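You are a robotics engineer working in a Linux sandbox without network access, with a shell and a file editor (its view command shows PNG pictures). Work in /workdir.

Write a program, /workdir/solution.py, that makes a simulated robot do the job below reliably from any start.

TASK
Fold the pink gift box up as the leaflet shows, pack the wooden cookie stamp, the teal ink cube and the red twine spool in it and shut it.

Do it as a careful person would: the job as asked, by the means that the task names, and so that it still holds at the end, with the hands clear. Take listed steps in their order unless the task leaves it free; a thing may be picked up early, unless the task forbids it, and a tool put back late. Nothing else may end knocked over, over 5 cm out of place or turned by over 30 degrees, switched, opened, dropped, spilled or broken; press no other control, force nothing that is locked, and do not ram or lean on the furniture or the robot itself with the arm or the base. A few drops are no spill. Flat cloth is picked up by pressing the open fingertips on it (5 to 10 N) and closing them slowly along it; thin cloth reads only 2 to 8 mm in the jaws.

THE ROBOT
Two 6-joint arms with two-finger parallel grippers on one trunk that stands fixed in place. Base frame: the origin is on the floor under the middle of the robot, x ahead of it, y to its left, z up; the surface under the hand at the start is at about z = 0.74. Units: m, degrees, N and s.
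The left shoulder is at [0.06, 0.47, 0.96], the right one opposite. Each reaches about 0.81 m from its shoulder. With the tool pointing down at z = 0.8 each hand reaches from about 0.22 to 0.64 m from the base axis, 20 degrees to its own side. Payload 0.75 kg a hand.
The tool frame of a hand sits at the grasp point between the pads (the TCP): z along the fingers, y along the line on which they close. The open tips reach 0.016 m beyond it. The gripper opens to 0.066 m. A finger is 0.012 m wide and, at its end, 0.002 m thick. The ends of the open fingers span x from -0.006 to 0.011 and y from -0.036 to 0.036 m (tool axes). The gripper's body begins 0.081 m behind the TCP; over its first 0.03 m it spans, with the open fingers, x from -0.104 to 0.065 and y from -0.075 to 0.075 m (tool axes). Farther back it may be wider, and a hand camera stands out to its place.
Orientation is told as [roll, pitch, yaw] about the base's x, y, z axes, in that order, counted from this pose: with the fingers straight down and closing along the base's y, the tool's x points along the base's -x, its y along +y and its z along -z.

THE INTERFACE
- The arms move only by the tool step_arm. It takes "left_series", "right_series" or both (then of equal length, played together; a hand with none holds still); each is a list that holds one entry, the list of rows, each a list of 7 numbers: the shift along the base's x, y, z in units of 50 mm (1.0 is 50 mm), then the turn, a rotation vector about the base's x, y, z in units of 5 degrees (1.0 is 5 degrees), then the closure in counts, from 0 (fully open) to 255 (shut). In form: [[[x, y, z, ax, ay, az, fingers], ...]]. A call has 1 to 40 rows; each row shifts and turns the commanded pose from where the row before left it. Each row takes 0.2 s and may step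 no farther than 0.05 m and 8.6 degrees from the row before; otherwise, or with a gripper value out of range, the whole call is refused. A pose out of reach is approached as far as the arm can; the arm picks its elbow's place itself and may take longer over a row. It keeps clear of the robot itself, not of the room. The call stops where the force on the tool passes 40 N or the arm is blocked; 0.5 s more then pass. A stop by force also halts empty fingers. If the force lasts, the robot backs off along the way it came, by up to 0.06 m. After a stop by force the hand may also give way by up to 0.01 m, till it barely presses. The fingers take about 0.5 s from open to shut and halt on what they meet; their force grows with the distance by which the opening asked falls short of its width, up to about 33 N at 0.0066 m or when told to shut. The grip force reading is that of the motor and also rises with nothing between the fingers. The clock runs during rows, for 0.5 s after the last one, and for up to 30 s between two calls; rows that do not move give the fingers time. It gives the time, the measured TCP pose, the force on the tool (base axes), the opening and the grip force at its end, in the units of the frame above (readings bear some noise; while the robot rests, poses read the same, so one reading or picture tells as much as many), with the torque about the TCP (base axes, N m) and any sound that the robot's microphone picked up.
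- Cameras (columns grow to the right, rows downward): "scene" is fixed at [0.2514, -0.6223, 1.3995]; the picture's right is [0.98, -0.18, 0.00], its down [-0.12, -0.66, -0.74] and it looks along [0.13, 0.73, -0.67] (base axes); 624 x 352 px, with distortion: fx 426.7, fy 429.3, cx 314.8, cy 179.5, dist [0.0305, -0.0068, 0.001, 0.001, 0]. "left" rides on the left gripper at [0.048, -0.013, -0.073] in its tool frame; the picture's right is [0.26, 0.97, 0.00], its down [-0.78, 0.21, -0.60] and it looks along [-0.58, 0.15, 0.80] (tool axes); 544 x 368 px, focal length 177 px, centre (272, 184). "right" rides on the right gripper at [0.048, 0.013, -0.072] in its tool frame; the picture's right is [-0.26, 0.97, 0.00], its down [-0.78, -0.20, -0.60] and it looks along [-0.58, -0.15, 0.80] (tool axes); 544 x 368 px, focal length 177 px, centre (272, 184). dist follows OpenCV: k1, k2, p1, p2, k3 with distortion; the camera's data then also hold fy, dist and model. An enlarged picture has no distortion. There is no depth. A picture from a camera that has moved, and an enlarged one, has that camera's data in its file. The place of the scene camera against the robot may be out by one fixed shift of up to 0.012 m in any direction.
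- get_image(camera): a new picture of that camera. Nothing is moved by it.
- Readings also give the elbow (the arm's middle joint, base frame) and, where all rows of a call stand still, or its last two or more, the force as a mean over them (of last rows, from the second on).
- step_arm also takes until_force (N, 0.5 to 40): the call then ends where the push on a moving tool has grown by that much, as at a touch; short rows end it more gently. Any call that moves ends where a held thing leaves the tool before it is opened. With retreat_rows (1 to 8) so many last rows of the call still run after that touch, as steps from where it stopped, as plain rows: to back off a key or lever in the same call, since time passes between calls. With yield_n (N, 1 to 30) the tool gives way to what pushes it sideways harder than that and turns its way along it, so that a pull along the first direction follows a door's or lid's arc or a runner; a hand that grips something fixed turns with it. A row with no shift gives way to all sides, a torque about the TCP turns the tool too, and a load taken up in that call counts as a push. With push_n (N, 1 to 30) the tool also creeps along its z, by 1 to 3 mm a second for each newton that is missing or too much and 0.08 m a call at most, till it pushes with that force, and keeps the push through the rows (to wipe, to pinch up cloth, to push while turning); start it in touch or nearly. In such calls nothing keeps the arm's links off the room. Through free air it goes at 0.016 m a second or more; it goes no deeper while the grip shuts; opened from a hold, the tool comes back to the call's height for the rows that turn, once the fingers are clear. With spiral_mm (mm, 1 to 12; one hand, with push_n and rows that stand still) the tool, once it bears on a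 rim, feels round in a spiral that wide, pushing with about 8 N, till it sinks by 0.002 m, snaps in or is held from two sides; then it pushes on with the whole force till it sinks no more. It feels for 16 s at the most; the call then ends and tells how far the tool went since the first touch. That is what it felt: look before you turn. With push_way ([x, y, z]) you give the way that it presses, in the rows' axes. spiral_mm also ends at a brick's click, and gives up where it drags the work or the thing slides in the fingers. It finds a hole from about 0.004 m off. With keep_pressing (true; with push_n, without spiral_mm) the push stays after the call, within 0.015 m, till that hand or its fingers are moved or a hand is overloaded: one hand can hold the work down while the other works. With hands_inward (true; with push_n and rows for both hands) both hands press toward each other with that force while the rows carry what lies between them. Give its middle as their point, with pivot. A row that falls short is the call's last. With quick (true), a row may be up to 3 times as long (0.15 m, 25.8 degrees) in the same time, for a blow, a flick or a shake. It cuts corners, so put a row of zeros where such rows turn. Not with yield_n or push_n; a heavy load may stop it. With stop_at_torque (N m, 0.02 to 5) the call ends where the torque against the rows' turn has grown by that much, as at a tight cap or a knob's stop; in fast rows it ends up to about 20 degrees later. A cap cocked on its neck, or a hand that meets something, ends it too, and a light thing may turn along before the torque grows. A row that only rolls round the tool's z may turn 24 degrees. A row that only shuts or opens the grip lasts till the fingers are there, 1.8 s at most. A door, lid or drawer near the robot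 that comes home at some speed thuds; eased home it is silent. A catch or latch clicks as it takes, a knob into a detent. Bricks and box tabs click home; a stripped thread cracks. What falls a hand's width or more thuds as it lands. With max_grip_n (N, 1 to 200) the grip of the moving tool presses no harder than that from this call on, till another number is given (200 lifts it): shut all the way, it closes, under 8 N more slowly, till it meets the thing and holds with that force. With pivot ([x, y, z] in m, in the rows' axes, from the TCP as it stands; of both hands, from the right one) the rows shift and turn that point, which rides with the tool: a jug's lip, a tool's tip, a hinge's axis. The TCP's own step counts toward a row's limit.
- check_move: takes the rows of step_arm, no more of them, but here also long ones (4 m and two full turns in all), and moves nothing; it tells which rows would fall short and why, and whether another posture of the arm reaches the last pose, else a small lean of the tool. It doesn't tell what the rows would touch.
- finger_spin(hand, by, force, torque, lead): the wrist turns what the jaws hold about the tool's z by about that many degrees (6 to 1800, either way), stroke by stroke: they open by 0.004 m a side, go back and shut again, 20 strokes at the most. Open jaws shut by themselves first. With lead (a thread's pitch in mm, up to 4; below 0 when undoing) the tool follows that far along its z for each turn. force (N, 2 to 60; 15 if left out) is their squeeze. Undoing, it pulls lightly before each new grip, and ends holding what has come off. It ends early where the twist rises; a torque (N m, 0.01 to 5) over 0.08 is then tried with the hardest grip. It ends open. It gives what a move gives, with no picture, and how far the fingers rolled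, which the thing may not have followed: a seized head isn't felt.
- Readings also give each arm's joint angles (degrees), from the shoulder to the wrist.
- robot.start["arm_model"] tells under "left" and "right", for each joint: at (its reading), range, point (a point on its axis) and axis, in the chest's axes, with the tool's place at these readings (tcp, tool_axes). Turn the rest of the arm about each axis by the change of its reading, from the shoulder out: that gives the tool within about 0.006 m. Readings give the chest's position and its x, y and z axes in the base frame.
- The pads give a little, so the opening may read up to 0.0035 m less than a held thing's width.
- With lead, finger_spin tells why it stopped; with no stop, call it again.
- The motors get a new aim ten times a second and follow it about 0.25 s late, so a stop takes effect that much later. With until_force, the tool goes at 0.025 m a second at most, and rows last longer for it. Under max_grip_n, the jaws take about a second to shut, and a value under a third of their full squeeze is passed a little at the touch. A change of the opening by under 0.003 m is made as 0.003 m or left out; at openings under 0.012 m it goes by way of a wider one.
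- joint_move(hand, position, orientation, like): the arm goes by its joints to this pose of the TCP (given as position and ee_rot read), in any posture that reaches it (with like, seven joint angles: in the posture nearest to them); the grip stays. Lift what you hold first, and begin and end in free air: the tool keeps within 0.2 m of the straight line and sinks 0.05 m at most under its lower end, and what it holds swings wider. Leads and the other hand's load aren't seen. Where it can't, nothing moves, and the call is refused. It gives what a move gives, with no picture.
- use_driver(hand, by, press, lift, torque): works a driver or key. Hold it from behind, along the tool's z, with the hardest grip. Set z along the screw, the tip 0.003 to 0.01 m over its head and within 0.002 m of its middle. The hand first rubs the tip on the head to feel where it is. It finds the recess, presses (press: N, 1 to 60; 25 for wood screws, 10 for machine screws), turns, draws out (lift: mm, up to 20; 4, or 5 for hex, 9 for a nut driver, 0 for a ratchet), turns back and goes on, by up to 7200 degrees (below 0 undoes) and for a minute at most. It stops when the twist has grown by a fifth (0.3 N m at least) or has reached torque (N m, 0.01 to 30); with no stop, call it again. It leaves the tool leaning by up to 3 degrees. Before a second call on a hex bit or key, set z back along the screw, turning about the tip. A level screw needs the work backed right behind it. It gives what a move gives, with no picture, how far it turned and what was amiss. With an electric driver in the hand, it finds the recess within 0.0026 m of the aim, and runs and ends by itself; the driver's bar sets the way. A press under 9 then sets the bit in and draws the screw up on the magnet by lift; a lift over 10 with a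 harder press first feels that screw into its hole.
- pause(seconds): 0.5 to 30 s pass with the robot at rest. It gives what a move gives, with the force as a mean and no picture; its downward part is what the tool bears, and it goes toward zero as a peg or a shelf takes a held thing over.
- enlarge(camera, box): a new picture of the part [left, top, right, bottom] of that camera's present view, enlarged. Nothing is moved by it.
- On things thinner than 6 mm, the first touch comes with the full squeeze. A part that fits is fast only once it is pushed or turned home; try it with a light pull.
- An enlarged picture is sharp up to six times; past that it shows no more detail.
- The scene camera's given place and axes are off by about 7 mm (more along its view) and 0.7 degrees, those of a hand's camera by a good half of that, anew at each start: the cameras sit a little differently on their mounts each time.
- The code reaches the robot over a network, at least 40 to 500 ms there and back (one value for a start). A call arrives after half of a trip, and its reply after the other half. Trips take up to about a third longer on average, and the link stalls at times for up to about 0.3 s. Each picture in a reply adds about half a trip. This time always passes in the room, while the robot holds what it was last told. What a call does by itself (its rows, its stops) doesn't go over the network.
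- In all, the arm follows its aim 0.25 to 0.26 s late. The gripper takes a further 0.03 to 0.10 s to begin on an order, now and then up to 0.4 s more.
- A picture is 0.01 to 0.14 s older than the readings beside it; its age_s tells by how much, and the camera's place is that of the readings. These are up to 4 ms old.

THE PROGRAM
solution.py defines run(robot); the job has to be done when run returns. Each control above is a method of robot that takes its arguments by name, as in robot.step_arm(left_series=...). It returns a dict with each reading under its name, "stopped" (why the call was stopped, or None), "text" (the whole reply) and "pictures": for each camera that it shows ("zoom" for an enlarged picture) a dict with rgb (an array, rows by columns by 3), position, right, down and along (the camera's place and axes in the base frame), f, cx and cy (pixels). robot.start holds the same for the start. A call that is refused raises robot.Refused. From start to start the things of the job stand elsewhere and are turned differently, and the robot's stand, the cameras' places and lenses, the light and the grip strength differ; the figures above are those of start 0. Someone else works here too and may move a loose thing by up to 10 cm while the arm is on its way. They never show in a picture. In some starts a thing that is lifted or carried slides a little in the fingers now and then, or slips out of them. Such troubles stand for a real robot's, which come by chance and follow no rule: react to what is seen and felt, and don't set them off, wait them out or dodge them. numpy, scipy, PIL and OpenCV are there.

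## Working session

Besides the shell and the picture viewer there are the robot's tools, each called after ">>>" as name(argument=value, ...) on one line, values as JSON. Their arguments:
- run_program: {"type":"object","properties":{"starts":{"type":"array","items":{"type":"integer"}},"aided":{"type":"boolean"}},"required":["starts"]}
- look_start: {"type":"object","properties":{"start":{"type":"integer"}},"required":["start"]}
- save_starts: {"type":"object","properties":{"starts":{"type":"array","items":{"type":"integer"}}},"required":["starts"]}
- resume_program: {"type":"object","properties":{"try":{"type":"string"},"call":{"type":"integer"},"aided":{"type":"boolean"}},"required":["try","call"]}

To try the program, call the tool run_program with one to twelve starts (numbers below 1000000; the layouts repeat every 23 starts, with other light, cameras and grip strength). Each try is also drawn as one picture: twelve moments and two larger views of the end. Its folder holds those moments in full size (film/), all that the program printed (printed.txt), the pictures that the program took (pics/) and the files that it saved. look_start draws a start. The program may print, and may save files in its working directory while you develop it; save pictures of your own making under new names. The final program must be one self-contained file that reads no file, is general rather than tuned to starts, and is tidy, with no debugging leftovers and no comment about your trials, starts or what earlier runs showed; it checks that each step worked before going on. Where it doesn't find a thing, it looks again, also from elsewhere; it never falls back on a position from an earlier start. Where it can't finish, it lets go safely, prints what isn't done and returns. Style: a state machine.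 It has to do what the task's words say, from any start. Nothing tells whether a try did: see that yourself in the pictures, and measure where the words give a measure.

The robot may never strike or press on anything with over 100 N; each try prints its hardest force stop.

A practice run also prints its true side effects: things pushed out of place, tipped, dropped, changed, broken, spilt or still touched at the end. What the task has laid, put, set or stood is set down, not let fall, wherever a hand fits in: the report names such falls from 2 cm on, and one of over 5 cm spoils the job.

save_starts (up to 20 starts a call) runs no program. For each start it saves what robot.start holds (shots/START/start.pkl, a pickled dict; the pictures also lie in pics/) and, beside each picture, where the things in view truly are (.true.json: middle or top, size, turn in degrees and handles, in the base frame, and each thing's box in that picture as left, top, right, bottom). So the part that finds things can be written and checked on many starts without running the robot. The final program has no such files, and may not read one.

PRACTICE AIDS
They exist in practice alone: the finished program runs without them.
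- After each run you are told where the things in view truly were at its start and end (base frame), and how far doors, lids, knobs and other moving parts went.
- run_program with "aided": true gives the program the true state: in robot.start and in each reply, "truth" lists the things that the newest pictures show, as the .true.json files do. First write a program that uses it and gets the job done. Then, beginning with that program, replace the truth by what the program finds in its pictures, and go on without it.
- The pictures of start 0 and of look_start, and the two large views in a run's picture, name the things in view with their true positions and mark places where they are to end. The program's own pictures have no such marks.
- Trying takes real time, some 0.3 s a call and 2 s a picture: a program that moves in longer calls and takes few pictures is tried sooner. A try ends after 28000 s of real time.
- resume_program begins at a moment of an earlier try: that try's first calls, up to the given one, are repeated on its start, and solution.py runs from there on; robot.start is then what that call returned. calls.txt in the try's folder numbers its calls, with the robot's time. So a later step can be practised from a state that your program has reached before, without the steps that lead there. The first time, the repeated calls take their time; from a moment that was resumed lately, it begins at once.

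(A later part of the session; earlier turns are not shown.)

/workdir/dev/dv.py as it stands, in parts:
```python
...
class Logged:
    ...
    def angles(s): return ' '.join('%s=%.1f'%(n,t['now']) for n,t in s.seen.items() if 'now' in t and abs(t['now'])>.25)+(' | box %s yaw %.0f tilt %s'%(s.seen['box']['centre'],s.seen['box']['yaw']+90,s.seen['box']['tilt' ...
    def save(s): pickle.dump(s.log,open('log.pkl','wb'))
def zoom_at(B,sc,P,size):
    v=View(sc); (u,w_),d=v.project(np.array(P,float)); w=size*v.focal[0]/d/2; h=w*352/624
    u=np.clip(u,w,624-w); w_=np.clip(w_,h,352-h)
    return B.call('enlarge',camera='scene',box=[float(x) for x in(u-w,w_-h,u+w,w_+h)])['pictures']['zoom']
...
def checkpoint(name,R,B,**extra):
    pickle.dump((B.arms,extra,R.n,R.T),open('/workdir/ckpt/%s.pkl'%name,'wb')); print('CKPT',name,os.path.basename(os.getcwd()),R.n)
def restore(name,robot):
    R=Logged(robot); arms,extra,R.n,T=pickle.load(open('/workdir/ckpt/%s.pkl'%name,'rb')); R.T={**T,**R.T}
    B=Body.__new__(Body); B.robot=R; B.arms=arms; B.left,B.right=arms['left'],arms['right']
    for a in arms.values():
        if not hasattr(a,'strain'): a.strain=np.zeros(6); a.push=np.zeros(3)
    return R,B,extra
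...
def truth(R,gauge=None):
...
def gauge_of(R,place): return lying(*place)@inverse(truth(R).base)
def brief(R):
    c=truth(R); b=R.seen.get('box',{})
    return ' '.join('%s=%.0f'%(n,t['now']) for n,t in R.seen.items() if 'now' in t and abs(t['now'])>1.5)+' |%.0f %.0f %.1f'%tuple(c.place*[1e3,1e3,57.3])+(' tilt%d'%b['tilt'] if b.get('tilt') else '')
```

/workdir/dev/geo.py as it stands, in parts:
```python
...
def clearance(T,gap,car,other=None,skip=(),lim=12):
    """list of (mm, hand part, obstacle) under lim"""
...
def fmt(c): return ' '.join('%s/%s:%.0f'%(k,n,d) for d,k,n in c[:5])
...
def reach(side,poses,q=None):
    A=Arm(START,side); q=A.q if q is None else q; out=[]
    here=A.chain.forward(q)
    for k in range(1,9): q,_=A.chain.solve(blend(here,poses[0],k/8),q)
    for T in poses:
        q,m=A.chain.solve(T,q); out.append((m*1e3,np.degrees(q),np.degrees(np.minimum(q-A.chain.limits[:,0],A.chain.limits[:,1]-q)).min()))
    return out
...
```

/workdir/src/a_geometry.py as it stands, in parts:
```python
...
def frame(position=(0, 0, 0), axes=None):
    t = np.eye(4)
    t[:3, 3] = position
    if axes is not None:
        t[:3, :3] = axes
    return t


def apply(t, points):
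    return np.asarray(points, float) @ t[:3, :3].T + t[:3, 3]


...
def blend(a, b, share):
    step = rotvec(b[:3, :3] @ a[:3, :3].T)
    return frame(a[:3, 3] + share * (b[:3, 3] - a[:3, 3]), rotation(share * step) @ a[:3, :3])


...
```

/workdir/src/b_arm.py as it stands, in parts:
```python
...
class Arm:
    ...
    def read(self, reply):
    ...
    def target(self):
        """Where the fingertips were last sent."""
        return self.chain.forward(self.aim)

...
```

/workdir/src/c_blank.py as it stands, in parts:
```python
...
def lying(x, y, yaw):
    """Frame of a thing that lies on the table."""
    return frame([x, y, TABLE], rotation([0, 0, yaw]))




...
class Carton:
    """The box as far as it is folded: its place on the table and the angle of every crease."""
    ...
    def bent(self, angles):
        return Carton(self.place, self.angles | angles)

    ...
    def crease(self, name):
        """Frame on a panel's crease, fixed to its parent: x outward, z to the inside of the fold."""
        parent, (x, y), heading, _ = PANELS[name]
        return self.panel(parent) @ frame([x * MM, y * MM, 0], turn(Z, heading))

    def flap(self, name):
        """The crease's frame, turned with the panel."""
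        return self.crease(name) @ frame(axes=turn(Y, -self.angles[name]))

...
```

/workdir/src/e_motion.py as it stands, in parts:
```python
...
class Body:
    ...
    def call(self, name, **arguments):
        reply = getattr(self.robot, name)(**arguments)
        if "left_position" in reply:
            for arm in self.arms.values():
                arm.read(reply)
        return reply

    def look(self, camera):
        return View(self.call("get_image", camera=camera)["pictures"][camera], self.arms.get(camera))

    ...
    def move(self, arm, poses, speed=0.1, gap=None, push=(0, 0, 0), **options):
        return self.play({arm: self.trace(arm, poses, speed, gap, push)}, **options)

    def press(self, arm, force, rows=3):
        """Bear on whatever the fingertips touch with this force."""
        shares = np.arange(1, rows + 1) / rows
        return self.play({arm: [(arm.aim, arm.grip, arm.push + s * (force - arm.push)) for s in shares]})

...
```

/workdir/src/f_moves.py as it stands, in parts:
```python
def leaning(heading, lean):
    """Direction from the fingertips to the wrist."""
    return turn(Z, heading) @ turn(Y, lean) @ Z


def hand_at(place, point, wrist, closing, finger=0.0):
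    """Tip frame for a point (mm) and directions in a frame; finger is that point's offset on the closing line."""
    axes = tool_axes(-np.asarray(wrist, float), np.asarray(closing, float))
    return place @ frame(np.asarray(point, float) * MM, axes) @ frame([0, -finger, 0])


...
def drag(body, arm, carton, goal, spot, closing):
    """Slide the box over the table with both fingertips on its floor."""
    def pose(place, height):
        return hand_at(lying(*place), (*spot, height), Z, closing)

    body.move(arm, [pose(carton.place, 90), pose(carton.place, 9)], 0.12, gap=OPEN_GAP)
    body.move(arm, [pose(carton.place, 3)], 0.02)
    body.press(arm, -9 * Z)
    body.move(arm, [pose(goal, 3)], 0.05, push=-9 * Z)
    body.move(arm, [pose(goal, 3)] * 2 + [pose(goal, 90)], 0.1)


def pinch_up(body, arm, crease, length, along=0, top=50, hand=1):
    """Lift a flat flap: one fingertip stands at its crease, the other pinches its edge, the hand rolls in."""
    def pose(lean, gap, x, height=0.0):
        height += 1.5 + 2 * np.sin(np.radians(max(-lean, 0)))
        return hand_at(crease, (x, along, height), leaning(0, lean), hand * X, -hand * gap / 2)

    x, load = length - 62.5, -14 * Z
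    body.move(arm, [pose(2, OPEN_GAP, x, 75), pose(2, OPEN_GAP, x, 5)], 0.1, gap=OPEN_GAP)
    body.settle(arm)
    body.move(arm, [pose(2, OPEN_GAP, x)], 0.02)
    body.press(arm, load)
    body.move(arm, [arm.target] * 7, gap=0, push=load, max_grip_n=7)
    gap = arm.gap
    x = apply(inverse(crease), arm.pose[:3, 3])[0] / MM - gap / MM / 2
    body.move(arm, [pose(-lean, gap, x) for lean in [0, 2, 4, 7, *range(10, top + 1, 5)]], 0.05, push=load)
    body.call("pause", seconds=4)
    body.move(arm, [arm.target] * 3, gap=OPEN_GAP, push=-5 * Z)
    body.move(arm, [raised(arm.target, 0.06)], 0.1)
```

>>> resume_program(try="012_start16", call=43, aided=true)

```text
start 16: the program ran to its end; ended at 84 s after 6 calls; force stops 0; side effects: none; picture: runs/018_start16/film.png
truly, at the start (base frame, m): pink gift box middle [0.382, 0.183, 0.741], turned -91.0 degrees; wooden cookie stamp middle [0.462, -0.18, 0.753], turned 105.0 degrees; pink gift box inside top [0.386, 0.183, 0.743], turned -91.0 degrees; teal ink cube middle [0.389, -0.199, 0.753], turned 105.0 degrees; red twine spool middle [0.317, -0.219, 0.753], turned 105.0 degrees; pink gift box front wall middle [0.292, 0.184, 0.741], turned to 0.0 degrees (shut 90.0, open 0.0); narrow kit tray middle [0.389, -0.199, 0.745], turned 105.0 degrees; pink gift box right front ear middle [0.292, 0.068, 0.741], turned to -0.0 degrees (shut 90.0, open 0.0); pink gift box right outer wall middle [0.381, 0.058, 0.741], turned to -0.0 degrees (shut 90.0, open 0.0); pink gift box right wall top middle [0.38, 0.023, 0.741], turned to 0.0 degrees (shut 90.0, open 0.0); pink gift box back wall middle [0.473, 0.182, 0.741], turned to -0.0 degrees (shut 90.0, open 0.0); pink gift box left front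 ear middle [0.294, 0.3, 0.741], turned to -0.0 degrees (shut 90.0, open 0.0); pink gift box right inner wall middle [0.38, -0.011, 0.741], turned to 0.0 degrees (shut 90.0, open 0.0); pink gift box right back ear middle [0.47, 0.066, 0.741], turned to 0.0 degrees (shut 90.0, open 0.0); pink gift box left outer wall middle [0.383, 0.308, 0.741], turned to -0.0 degrees (shut 90.0, open 0.0); pink gift box left wall top middle [0.384, 0.343, 0.741], turned to 0.0 degrees (shut 90.0, open 0.0)
truly, at the end (base frame, m): pink gift box middle [0.326, 0.223, 0.742], turned -82.0 degrees; wooden cookie stamp middle [0.462, -0.18, 0.753], turned 105.0 degrees; pink gift box inside top [0.33, 0.224, 0.743], turned -82.0 degrees; teal ink cube middle [0.389, -0.199, 0.753], turned 105.0 degrees; red twine spool middle [0.317, -0.219, 0.753], turned 105.0 degrees; pink gift box left outer wall middle [0.309, 0.347, 0.742], turned to 0.0 degrees (shut 90.0, open 0.0); pink gift box left wall top middle [0.304, 0.382, 0.742], turned to 0.1 degrees (shut 90.0, open 0.0); pink gift box left inner wall middle [0.299, 0.416, 0.742], turned to -0.0 degrees (shut 90.0, open 0.0); pink gift box left front ear middle [0.222, 0.326, 0.742], turned to 0.0 degrees (shut 90.0, open 0.0); pink gift box left back ear middle [0.398, 0.351, 0.742], turned to 0.0 degrees (shut 90.0, open 0.0); pink gift box front wall middle [0.237, 0.211, 0.742], turned to 0.0 degrees (shut 90.0, open 0.0); pink gift box back wall middle [0.416, 0.236, 0.742], turned to -0.0 degrees (shut 90.0, open 0.0); pink gift box left lid wing middle [0.49, 0.353, 0.742], turned to 0.0 degrees (shut 90.0, open 0.0); narrow kit tray middle [0.389, -0.199, 0.745], turned 105.0 degrees; pink gift box lid middle [0.504, 0.248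, 0.742], turned to -0.0 degrees (shut 90.0, open 0.0); pink gift box right outer wall middle [0.343, 0.099, 0.742], turned to -0.0 degrees (shut 90.0, open 0.0)
truly, parts that move: pink gift box front wall turns from 90 (shut) to 0 (open) degrees: 0 at the start, 0 to 0 on the way, 0 at the end; pink gift box right front ear turns from 90 (shut) to 0 (open) degrees: -0 at the start, -0 to -0 on the way, -0 at the end; pink gift box right outer wall turns from 90 (shut) to 0 (open) degrees: -0 at the start, -0 to -0 on the way, -0 at the end; pink gift box right wall top turns from 90 (shut) to 0 (open) degrees: 0 at the start, 0 to 0 on the way, 0 at the end; pink gift box back wall turns from 90 (shut) to 0 (open) degrees: -0 at the start, -0 to -0 on the way, -0 at the end; pink gift box left front ear turns from 90 (shut) to 0 (open) degrees: -0 at the start, -0 to -0 on the way, 0 at the end; pink gift box right inner wall turns from 90 (shut) to 0 (open) degrees: 0 at the start, 0 to 0 on the way, 0 at the end; pink gift box right back ear turns from 90 (shut) to 0 (open) degrees: 0 at the start, 0 to 0 on the way, 0 at the end
   err [0.77 0.96 0.48] [ 0.7 -1.4  2.3]
   err [ 0.9   1.2  -4.82] [-0.7  1.  16.7]
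.7, -0.6]
right_mean force: [0.77, 0.9, -0.34]
right_wrist_torque: [-0.04, -0.01, -0.03]
right_finger_gap: 0.066
right_gripper_force: 0.0
right_joint angles: [30.0, -1.6, 0.0, 110.5, 0.2, 70.6, 29.8]
right_elbow: [0.104, -0.444, 1.2619]
left joints allow a turn about the tool's z of: [290.0, -60.0]
chest position: [-0.0002, -0.0002, 0.9601]
chest axes: [[1.0, 0.0, 0.0002], [0.0, 1.0, 0.0001], [-0.0002, -0.0001, 1.0]] ['stopped', 'text', 't', 'chest position', 'chest axes', 'truth', 'pictures']
   err [13.27 -5.75 -3.69] [ 7.4 -5.4  9.2]
t: 81.5
left_position: [0.3051, 0.3507, 0.7597]
left_ee_rot: [-3.0, 0.1, 93.9]
left_ft_force: [7.4, -5.4, 9.2]
left_wrist_torque: [-0.01, 0.36, 0.07]
left_finger_gap: 0.0655
left_gripper_force: 0.0
le  |328 222 7.8
   err [  1.91   1.12 -12.04] [-0.3 -0.6 -4. ]
   err [  0.82   0.94 -11.75] [-1.7 -0.4 -4.3]
```

```bash
cd /workdir; python3 - <<'E'
s=open('src/f_moves.py').read()
s=s.replace('''    body.press(arm, -9 * Z)
    body.move(arm, [pose(goal, 3)], 0.05, push=-9 * Z)
    body.move(arm, [pose(goal, 3)] * 2 + [pose(goal, 90)], 0.1)''','''    body.press(arm, -16 * Z)
    way = (pose(goal, 3) - pose(carton.place, 3))[:3, 3]
    body.move(arm, [pose(goal, 3)], 0.05, push=-16 * Z + 7 * way / max(np.linalg.norm(way), 0.02))
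    body.move(arm, [pose(goal, 3)] * 2 + [pose(goal, 90)], 0.1)''')
s=s.replace("-14 * Z","-17 * Z").replace("max_grip_n=7","max_grip_n=5").replace("[arm.target] * 7","[arm.target] * 9")
open('src/f_moves.py','w').write(s)
E
cat > solution.py <<'E'
import sys; sys.path.insert(0,'/workdir/dev')
from dv import *
def run(robot):
    R,B,E=restore('cal16',robot); place,sc=E['place'],E['sc']
    try:
        L,Rt=B.left,B.right; B.look('scene'); G=gauge_of(R,place); car=truth(R,G)
        drag(B,L,car,[.32,.21,np.radians(12)],(0,125),-X); B.look('scene'); print('dragged',brief(R)); car=truth(R,G); print(car.place)
        pinch_up(B,L,car.crease('left wing'),54.5,along=-11,top=40); B.look('left'); print('pinched',brief(R)); B.look('scene'); car=truth(R,G)
        hold=lambda z:hand_at(car.base,(-35,-65,z),leaning(-120,38),leaning(150,90))
        B.move(Rt,[hold(90),hold(10)],.12,gap=0); B.move(Rt,[hold(3.7)],.02); B.press(Rt,-12*Z)
        wing=lambda c,b=20,r=36:hand_at(c.flap('left wing'),(r,-12,0),[np.cos(np.radians(b)),-np.sin(np.radians(b)),0],Z)
        c=car.bent({'left wing':45}); H=car.crease('left wing')
        ent=lambda x,z:hand_at(H,(x,-12,z),leaning(-20,45),leaning(160,45),finger=-.015)
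        B.move(L,[ent(80,50),ent(64,3)],.1,gap=.03); B.move(L,[ent(44,2)],.05); print('under',brief(R))
        B.move(L,[blend(L.target,wing(c,18),k/5) for k in range(1,6)],.05,gap=0,max_grip_n=25); B.call('pause',seconds=1); print('gripped',L.gap,brief(R))
        checkpoint('e5',R,B,G=G,sc=sc,car=car)
        for th,la,ph in((15,0,43),(30,0,40),(60,0,25),(90,0,10),(100,-10,10),(115,-25,10),(130,-40,10),(142,-52,10)):
            c2=car.bent({'back':th,'lid':la,'left wing':ph})
            st=B.move(L,[wing(car.bent({k:c.angles[k]+s*(c2.angles[k]-c.angles[k]) for k in c.angles}),18) for s in(.33,.67,1)],.06); c=c2; B.look('scene'); print(th,la,brief(R),L.force)
            if st: break
        B.call('pause',seconds=6); zoom_at(B,sc,apply(car.base,[0,0,.08]),.5)
        B.move(L,[wing(car.bent({'back':th,'lid':la,'left wing':10}),18) for th,la in((125,-45),(105,-35),(88,-28))],.06)
        B.move(L,[L.target]*4,gap=.06); B.move(L,[L.target@frame([0,0,-.06])]); B.look('scene'); print('released',brief(R))
        checkpoint('e6',R,B,G=G,sc=sc,car=car)
    finally: R.save()
E
```

```text
(no output)
```

>>> resume_program(try="012_start16", call=43, aided=true)

```text
start 16: the program ran to its end; ended at 153 s after 47 calls; force stops 0; side effects: gift box is still touched; picture: runs/019_start16/film.png
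truly, at the start (base frame, m): pink gift box middle [0.382, 0.183, 0.741], turned -91.0 degrees; wooden cookie stamp middle [0.462, -0.18, 0.753], turned 105.0 degrees; pink gift box inside top [0.386, 0.183, 0.743], turned -91.0 degrees; teal ink cube middle [0.389, -0.199, 0.753], turned 105.0 degrees; red twine spool middle [0.317, -0.219, 0.753], turned 105.0 degrees; pink gift box front wall middle [0.292, 0.184, 0.741], turned to 0.0 degrees (shut 90.0, open 0.0); narrow kit tray middle [0.389, -0.199, 0.745], turned 105.0 degrees; pink gift box right front ear middle [0.292, 0.068, 0.741], turned to -0.0 degrees (shut 90.0, open 0.0); pink gift box right outer wall middle [0.381, 0.058, 0.741], turned to -0.0 degrees (shut 90.0, open 0.0); pink gift box right wall top middle [0.38, 0.023, 0.741], turned to 0.0 degrees (shut 90.0, open 0.0); pink gift box back wall middle [0.473, 0.182, 0.741], turned to -0.0 degrees (shut 90.0, open 0.0); pink gift box left front ear middle [0.294, 0.3, 0.741], turned to -0.0 degrees (shut 90.0, open 0.0); pink gift box right inner wall middle [0.38, -0.011, 0.741], turned to 0.0 degrees (shut 90.0, open 0.0); pink gift box right back ear middle [0.47, 0.066, 0.741], turned to 0.0 degrees (shut 90.0, open 0.0); pink gift box left outer wall middle [0.383, 0.308, 0.741], turned to -0.0 degrees (shut 90.0, open 0.0); pink gift box left wall top middle [0.384, 0.343, 0.741], turned to 0.0 degrees (shut 90.0, open 0.0)
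truly, at the end (base frame, m): pink gift box middle [0.325, 0.207, 0.741], turned -79.0 degrees; wooden cookie stamp middle [0.462, -0.18, 0.753], turned 105.0 degrees; teal ink cube middle [0.389, -0.199, 0.753], turned 105.0 degrees; red twine spool middle [0.317, -0.219, 0.753], turned 105.0 degrees; pink gift box right outer wall middle [0.349, 0.084, 0.742], turned to 0.3 degrees (shut 90.0, open 0.0); pink gift box right front ear middle [0.26, 0.076, 0.743], turned to 0.8 degrees (shut 90.0, open 0.0); pink gift box front wall middle [0.236, 0.19, 0.742], turned to 1.3 degrees (shut 90.0, open 0.0); pink gift box right wall top middle [0.356, 0.05, 0.742], turned to 0.0 degrees (shut 90.0, open 0.0); pink gift box left lid wing middle [0.418, 0.332, 0.848], turned to 15.9 degrees (shut 90.0, open 0.0); pink gift box right back ear middle [0.416, 0.107, 0.77], turned to -0.0 degrees (shut 90.0, open 0.0); pink gift box right inner wall middle [0.362, 0.017, 0.742], turned to 0.0 degrees (shut 90.0, open 0.0); pink gift box back wall middle [0.394, 0.221, 0.771], turned to 69.3 degrees (shut 90.0, open 0.0); pink gift box left back ear middle [0.371, 0.335, 0.77], turned to 0.1 degrees (shut 90.0, open 0.0); pink gift box left inner wall middle [0.288, 0.398, 0.742], turned to -0.1 degrees (shut 90.0, open 0.0); pink gift box left wall top middle [0.294, 0.364, 0.742], turned to 0.1 degrees (shut 90.0, open 0.0); pink gift box right lid wing middle [0.463, 0.127, 0.844], turned to 0.0 degrees (shut 90.0, open 0.0)
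truly, parts that move: pink gift box front wall turns from 90 (shut) to 0 (open) degrees: 0 at the start, 0 to 2.1 on the way, 1.3 at the end; pink gift box right front ear turns from 90 (shut) to 0 (open) degrees: -0 at the start, -0 to 0.9 on the way, 0.8 at the end; pink gift box right outer wall turns from 90 (shut) to 0 (open) degrees: -0 at the start, -0 to 1.4 on the way, 0.3 at the end; pink gift box right wall top turns from 90 (shut) to 0 (open) degrees: 0 at the start, 0 to 0 on the way, 0 at the end; pink gift box back wall turns from 90 (shut) to 0 (open) degrees: -0 at the start, -0 to 132.1 on the way, 69.3 at the end; pink gift box left front ear turns from 90 (shut) to 0 (open) degrees: -0 at the start, -0 to -0 on the way, 0 at the end; pink gift box right inner wall turns from 90 (shut) to 0 (open) degrees: 0 at the start, 0 to 0 on the way, 0 at the end; pink gift box right back ear turns from 90 (shut) to 0 (open) degrees: 0 at the start, 0 to 0 on the way, -0 at the end
dragged  |324 209 11.4
[0.32 0.21 0.2 ]
pinched Llid_wing=20 |327 207 10.4
under Llid_wing=20 |327 208 10.3
gripped 0.002 Llid_wing=43 |328 207 9.7
CKPT e5 019_start16 68
15 0 Llid_wing=42 lid=4 back=10 |327 207 10.2 tilt1 [ 9.6  1.  -6.3]
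30 0 Llid_wing=40 front=2 lid=9 back=18 |326 208 10.8 tilt2 [ 8.3  0.9 -5.5]
60 0 Llid_wing=25 front=2 lid=10 back=48 |324 208 11.5 tilt2 [ 7.7  1.4 -5.1]
90 0 Llid_wing=11 back=82 lid=8 |325 207 11.3 [2.7 2.5 3.8]
100 -10 Llid_wing=11 back=87 lid=4 |324 208 12.0 [ 6.8  1.4 -5.8]
115 -25 Llid_wing=12 back=93 |323 208 12.2 [3.8 3.  9.1]
130 -40 Llid_wing=13 back=101 |323 208 12.2 [ 1.7  5.  19.3]
142 -52 Llid_wing=11 back=108 lid=-5 |323 208 12.1 [-4.4 10.2 34.8]
released Llid_wing=16 back=69 |325 207 11.1
CKPT e6 019_start16 90
```

```bash
cd /workdir
cat > tmp/g1.py <<'E'
import sys; sys.path.insert(0,'/workdir/dev')
from geo import *
P1=np.array([.327,.207,np.radians(10)]);P2=np.array([.385,.21,0])
hold=hand_at(lying(*P1),(-35,-65,3),leaning(-120,38),leaning(150,90))
wing=lambda c,b,r=36:hand_at(c.flap('left wing'),(r,-12,0),[np.cos(np.radians(b)),-np.sin(np.radians(b)),0],Z)
for b in(18,):
    P=[];C=[]
    for th,ph,s in((90,10,0),(105,5,0),(115,0,0),(125,0,1),(135,0,1),(145,0,1)):
        c=Carton(P1+s*(P2-P1),{'back':th,'left wing':ph}); T=wing(c,b); P.append(T); C.append((th,ph,fmt(clearance(T,.003,c,skip=['left wing'])),'H',fmt(clearance(hold,0,c,(T,.003),skip=['base','front','right outer'])) if s==0 else ''))
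    for c,r in zip(C,reach('left',P)): print(c,'%.1f'%r[0],r[1].round(),round(r[2]))
E
python3 tmp/g1.py
cat > solution.py <<'E'
import sys; sys.path.insert(0,'/workdir/dev')
from dv import *
def run(robot):
    R,B,E=restore('e5',robot); G,sc,car=E['G'],E['sc'],E['car']
    try:
        L,Rt=B.left,B.right
        wing=lambda c,b=18,r=36:hand_at(c.flap('left wing'),(r,-12,0),[np.cos(np.radians(b)),-np.sin(np.radians(b)),0],Z)
        P1=car.place; P2=np.array([.385,.21,0])
        def go(a,b,push=(0,0,0),n=6):
            S=[np.array(a,float)+s*(np.array(b,float)-a) for s in np.arange(1,n+1)/n]
            B.move(L,[wing(Carton(P1+s*(P2-P1),{'back':th,'left wing':ph})) for th,ph,s in S],.06,push=push); B.look('scene'); print(b,brief(R),L.force)
        B.move(L,[L.target]*3,gap=0,max_grip_n=200)
        go((0,45,0),(45,30,0)); go((45,30,0),(90,10,0)); go((90,10,0),(108,3,0),-3*Z)
        B.move(Rt,[Rt.target,Rt.target@frame([0,0,-.1]),frame([.33,-.25,.95],DOWN)],.15); B.look('scene'); print('holder off',brief(R))
        go((108,3,0),(118,0,0),-3*Z); go((118,0,0),(128,0,1),-3*Z); go((128,0,1),(145,0,1),-2*Z)
        zoom_at(B,sc,apply(car.base,[0,0,.08]),.6); B.call('pause',seconds=6); print(brief(R))
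        go((145,0,1),(110,0,1),-2*Z); go((110,0,1),(90,0,1))
        B.move(L,[L.target]*4,gap=.06); B.move(L,[L.target@frame([0,0,-.06])]); B.look('scene'); print('released',brief(R))
        checkpoint('e6',R,B,G=G,sc=sc,car=car)
    finally: R.save()
E
```

```text
(90, 10, '', 'H', 'tip/right front ear:10 finger/right front ear:10') 0.0 [-14.  18. 145.  91.  71.  17.] 33
(105, 5, '', 'H', 'tip/right front ear:10 finger/right front ear:10') 0.0 [-15.  20. 151.  92.  73.  -6.] 27
(115, 0, '', 'H', 'd405/lid:-1 rail/right wing:-1 d405/tuck:0 d405/right wing:3 tip/right front ear:10') 0.0 [-16.  21. 153.  90.  74. -20.] 25
(125, 0, '', 'H', '') 0.0 [-13.  29. 135.  83.  77. -21.] 41
(135, 0, '', 'H', '') 0.0 [-15.  33. 139.  86.  78. -39.] 37
(145, 0, '', 'H', '') 0.0 [-16.  39. 142.  89.  80. -57.] 31
```

>>> resume_program(try="019_start16", call=68, aided=true)

```text
start 16: the program ran to its end; ended at 163 s after 24 calls; force stops 0; side effects: none; picture: runs/020_start16/film.png
truly, at the start (base frame, m): pink gift box middle [0.382, 0.183, 0.741], turned -91.0 degrees; wooden cookie stamp middle [0.462, -0.18, 0.753], turned 105.0 degrees; pink gift box inside top [0.386, 0.183, 0.743], turned -91.0 degrees; teal ink cube middle [0.389, -0.199, 0.753], turned 105.0 degrees; red twine spool middle [0.317, -0.219, 0.753], turned 105.0 degrees; pink gift box front wall middle [0.292, 0.184, 0.741], turned to 0.0 degrees (shut 90.0, open 0.0); narrow kit tray middle [0.389, -0.199, 0.745], turned 105.0 degrees; pink gift box right front ear middle [0.292, 0.068, 0.741], turned to -0.0 degrees (shut 90.0, open 0.0); pink gift box right outer wall middle [0.381, 0.058, 0.741], turned to -0.0 degrees (shut 90.0, open 0.0); pink gift box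 right wall top middle [0.38, 0.023, 0.741], turned to 0.0 degrees (shut 90.0, open 0.0); pink gift box back wall middle [0.473, 0.182, 0.741], turned to -0.0 degrees (shut 90.0, open 0.0); pink gift box left front ear middle [0.294, 0.3, 0.741], turned to -0.0 degrees (shut 90.0, open 0.0); pink gift box right inner wall middle [0.38, -0.011, 0.741], turned to 0.0 degrees (shut 90.0, open 0.0); pink gift box right back ear middle [0.47, 0.066, 0.741], turned to 0.0 degrees (shut 90.0, open 0.0); pink gift box left outer wall middle [0.383, 0.308, 0.741], turned to -0.0 degrees (shut 90.0, open 0.0); pink gift box left wall top middle [0.384, 0.343, 0.741], turned to 0.0 degrees (shut 90.0, open 0.0)
truly, at the end (base frame, m): pink gift box middle [0.363, 0.216, 0.741], turned -104.0 degrees; wooden cookie stamp middle [0.462, -0.18, 0.753], turned 105.0 degrees; pink gift box inside top [0.367, 0.215, 0.743], turned -104.0 degrees; teal ink cube middle [0.389, -0.199, 0.753], turned 105.0 degrees; red twine spool middle [0.317, -0.219, 0.753], turned 105.0 degrees; pink gift box left lid wing middle [0.463, 0.3, 0.861], turned to 13.6 degrees (shut 90.0, open 0.0); pink gift box left back ear middle [0.455, 0.313, 0.771], turned to -1.0 degrees (shut 90.0, open 0.0); pink gift box left inner wall middle [0.41, 0.405, 0.744], turned to 1.1 degrees (shut 90.0, open 0.0); pink gift box left wall top middle [0.402, 0.372, 0.742], turned to 1.0 degrees (shut 90.0, open 0.0); pink gift box left outer wall middle [0.394, 0.338, 0.742], turned to 0.5 degrees (shut 90.0, open 0.0); pink gift box lid middle [0.443, 0.197, 0.86], turned to 1.2 degrees (shut 90.0, open 0.0); pink gift box left front ear middle [0.305, 0.351, 0.742], turned to 1.2 degrees (shut 90.0, open 0.0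); pink gift box tuck flap middle [0.458, 0.193, 0.944], turned to 0.1 degrees (shut 90.0, open 0.0); pink gift box back wall middle [0.427, 0.201, 0.773], turned to 78.4 degrees (shut 90.0, open 0.0); narrow kit tray middle [0.389, -0.199, 0.745], turned 105.0 degrees; pink gift box front wall middle [0.276, 0.238, 0.742], turned to 0.5 degrees (shut 90.0, open 0.0)
truly, parts that move: pink gift box front wall turns from 90 (shut) to 0 (open) degrees: 0 at the start, 0 to 2.4 on the way, 0.5 at the end; pink gift box right front ear turns from 90 (shut) to 0 (open) degrees: -0 at the start, -0 to 0.7 on the way, 0.7 at the end; pink gift box right outer wall turns from 90 (shut) to 0 (open) degrees: -0 at the start, -0 to 1.1 on the way, 0.8 at the end; pink gift box right wall top turns from 90 (shut) to 0 (open) degrees: 0 at the start, 0 to 0 on the way, 0 at the end; pink gift box back wall turns from 90 (shut) to 0 (open) degrees: -0 at the start, -0 to 137.7 on the way, 78.4 at the end; pink gift box left front ear turns from 90 (shut) to 0 (open) degrees: -0 at the start, -0 to 1.4 on the way, 1.2 at the end; pink gift box right inner wall turns from 90 (shut) to 0 (open) degrees: 0 at the start, 0 to 0 on the way, 0 at the end; pink gift box right back ear turns from 90 (shut) to 0 (open) degrees: 0 at the start, 0 to 0 on the way, 0 at the end
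(45, 30, 0) Llid_wing=30 front=2 lid=10 back=32 |324 208 11.6 tilt2 [ 7.2  0.6 -5.8]
(90, 10, 0) Llid_wing=10 back=82 lid=8 |324 208 11.7 [3.5 1.1 3.1]
(108, 3, 0) Llid_wing=4 back=99 |324 208 11.7 [ 1.4  5.4 10.2]
holder off Llid_wing=4 lid=8 back=100 |324 207 11.4
(118, 0, 0) Llid_wing=2 lid=5 back=113 |321 206 9.6 [ 3.6 -2.1  3.3]
(128, 0, 1) Llid_wing=7 lid=7 back=121 |362 210 -7.8 [-5.4 -0.2  7. ]
(145, 0, 1) Llid_wing=7 Lback_ear=-2 lid=9 back=137 |364 206 -7.4 [3.  1.5 7.1]
Llid_wing=7 Lback_ear=-4 lid=8 back=138 |365 206 -7.3
(110, 0, 1) Llid_wing=14 lid=4 back=106 |357 219 -15.1 tilt1 [-3.3 -0.4 -0.2]
(90, 0, 1) Llid_wing=14 lid=3 Louter=2 Lwall_top=2 back=88 |366 220 -12.5 tilt6 [-6.7  0.1  3.2]
released Llid_wing=14 back=78 |363 217 -14.0
CKPT e6 020_start16 92
```

```bash
cd /workdir; ls; wc -l src/* dev/*; cat solution.py
```

```text
ckpt
dev
pics
runs
shots
solution.py
src
start0
tmp
     79 src/a_geometry.py
    121 src/b_arm.py
     94 src/c_blank.py
    116 src/d_vision.py
     75 src/e_motion.py
     48 src/f_moves.py
      0 dev/__pycache__
      8 dev/calls.py
      3 dev/centres.pkl
     85 dev/dv.py
     63 dev/geo.py
     84 dev/lab.py
      7 dev/show.py
     44 dev/vis0.py
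    827 total
import sys; sys.path.insert(0,'/workdir/dev')
from dv import *
def run(robot):
    R,B,E=restore('e5',robot); G,sc,car=E['G'],E['sc'],E['car']
    try:
        L,Rt=B.left,B.right
        wing=lambda c,b=18,r=36:hand_at(c.flap('left wing'),(r,-12,0),[np.cos(np.radians(b)),-np.sin(np.radians(b)),0],Z)
        P1=car.place; P2=np.array([.385,.21,0])
        def go(a,b,push=(0,0,0),n=6):
            S=[np.array(a,float)+s*(np.array(b,float)-a) for s in np.arange(1,n+1)/n]
            B.move(L,[wing(Carton(P1+s*(P2-P1),{'back':th,'left wing':ph})) for th,ph,s in S],.06,push=push); B.look('scene'); print(b,brief(R),L.force)
        B.move(L,[L.target]*3,gap=0,max_grip_n=200)
        go((0,45,0),(45,30,0)); go((45,30,0),(90,10,0)); go((90,10,0),(108,3,0),-3*Z)
        B.move(Rt,[Rt.target,Rt.target@frame([0,0,-.1]),frame([.33,-.25,.95],DOWN)],.15); B.look('scene'); print('holder off',brief(R))
        go((108,3,0),(118,0,0),-3*Z); go((118,0,0),(128,0,1),-3*Z); go((128,0,1),(145,0,1),-2*Z)
        zoom_at(B,sc,apply(car.base,[0,0,.08]),.6); B.call('pause',seconds=6); print(brief(R))
        go((145,0,1),(110,0,1),-2*Z); go((110,0,1),(90,0,1))
        B.move(L,[L.target]*4,gap=.06); B.move(L,[L.target@frame([0,0,-.06])]); B.look('scene'); print('released',brief(R))
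        checkpoint('e6',R,B,G=G,sc=sc,car=car)
    finally: R.save()wc: dev/__pycache__: Is a directory
```

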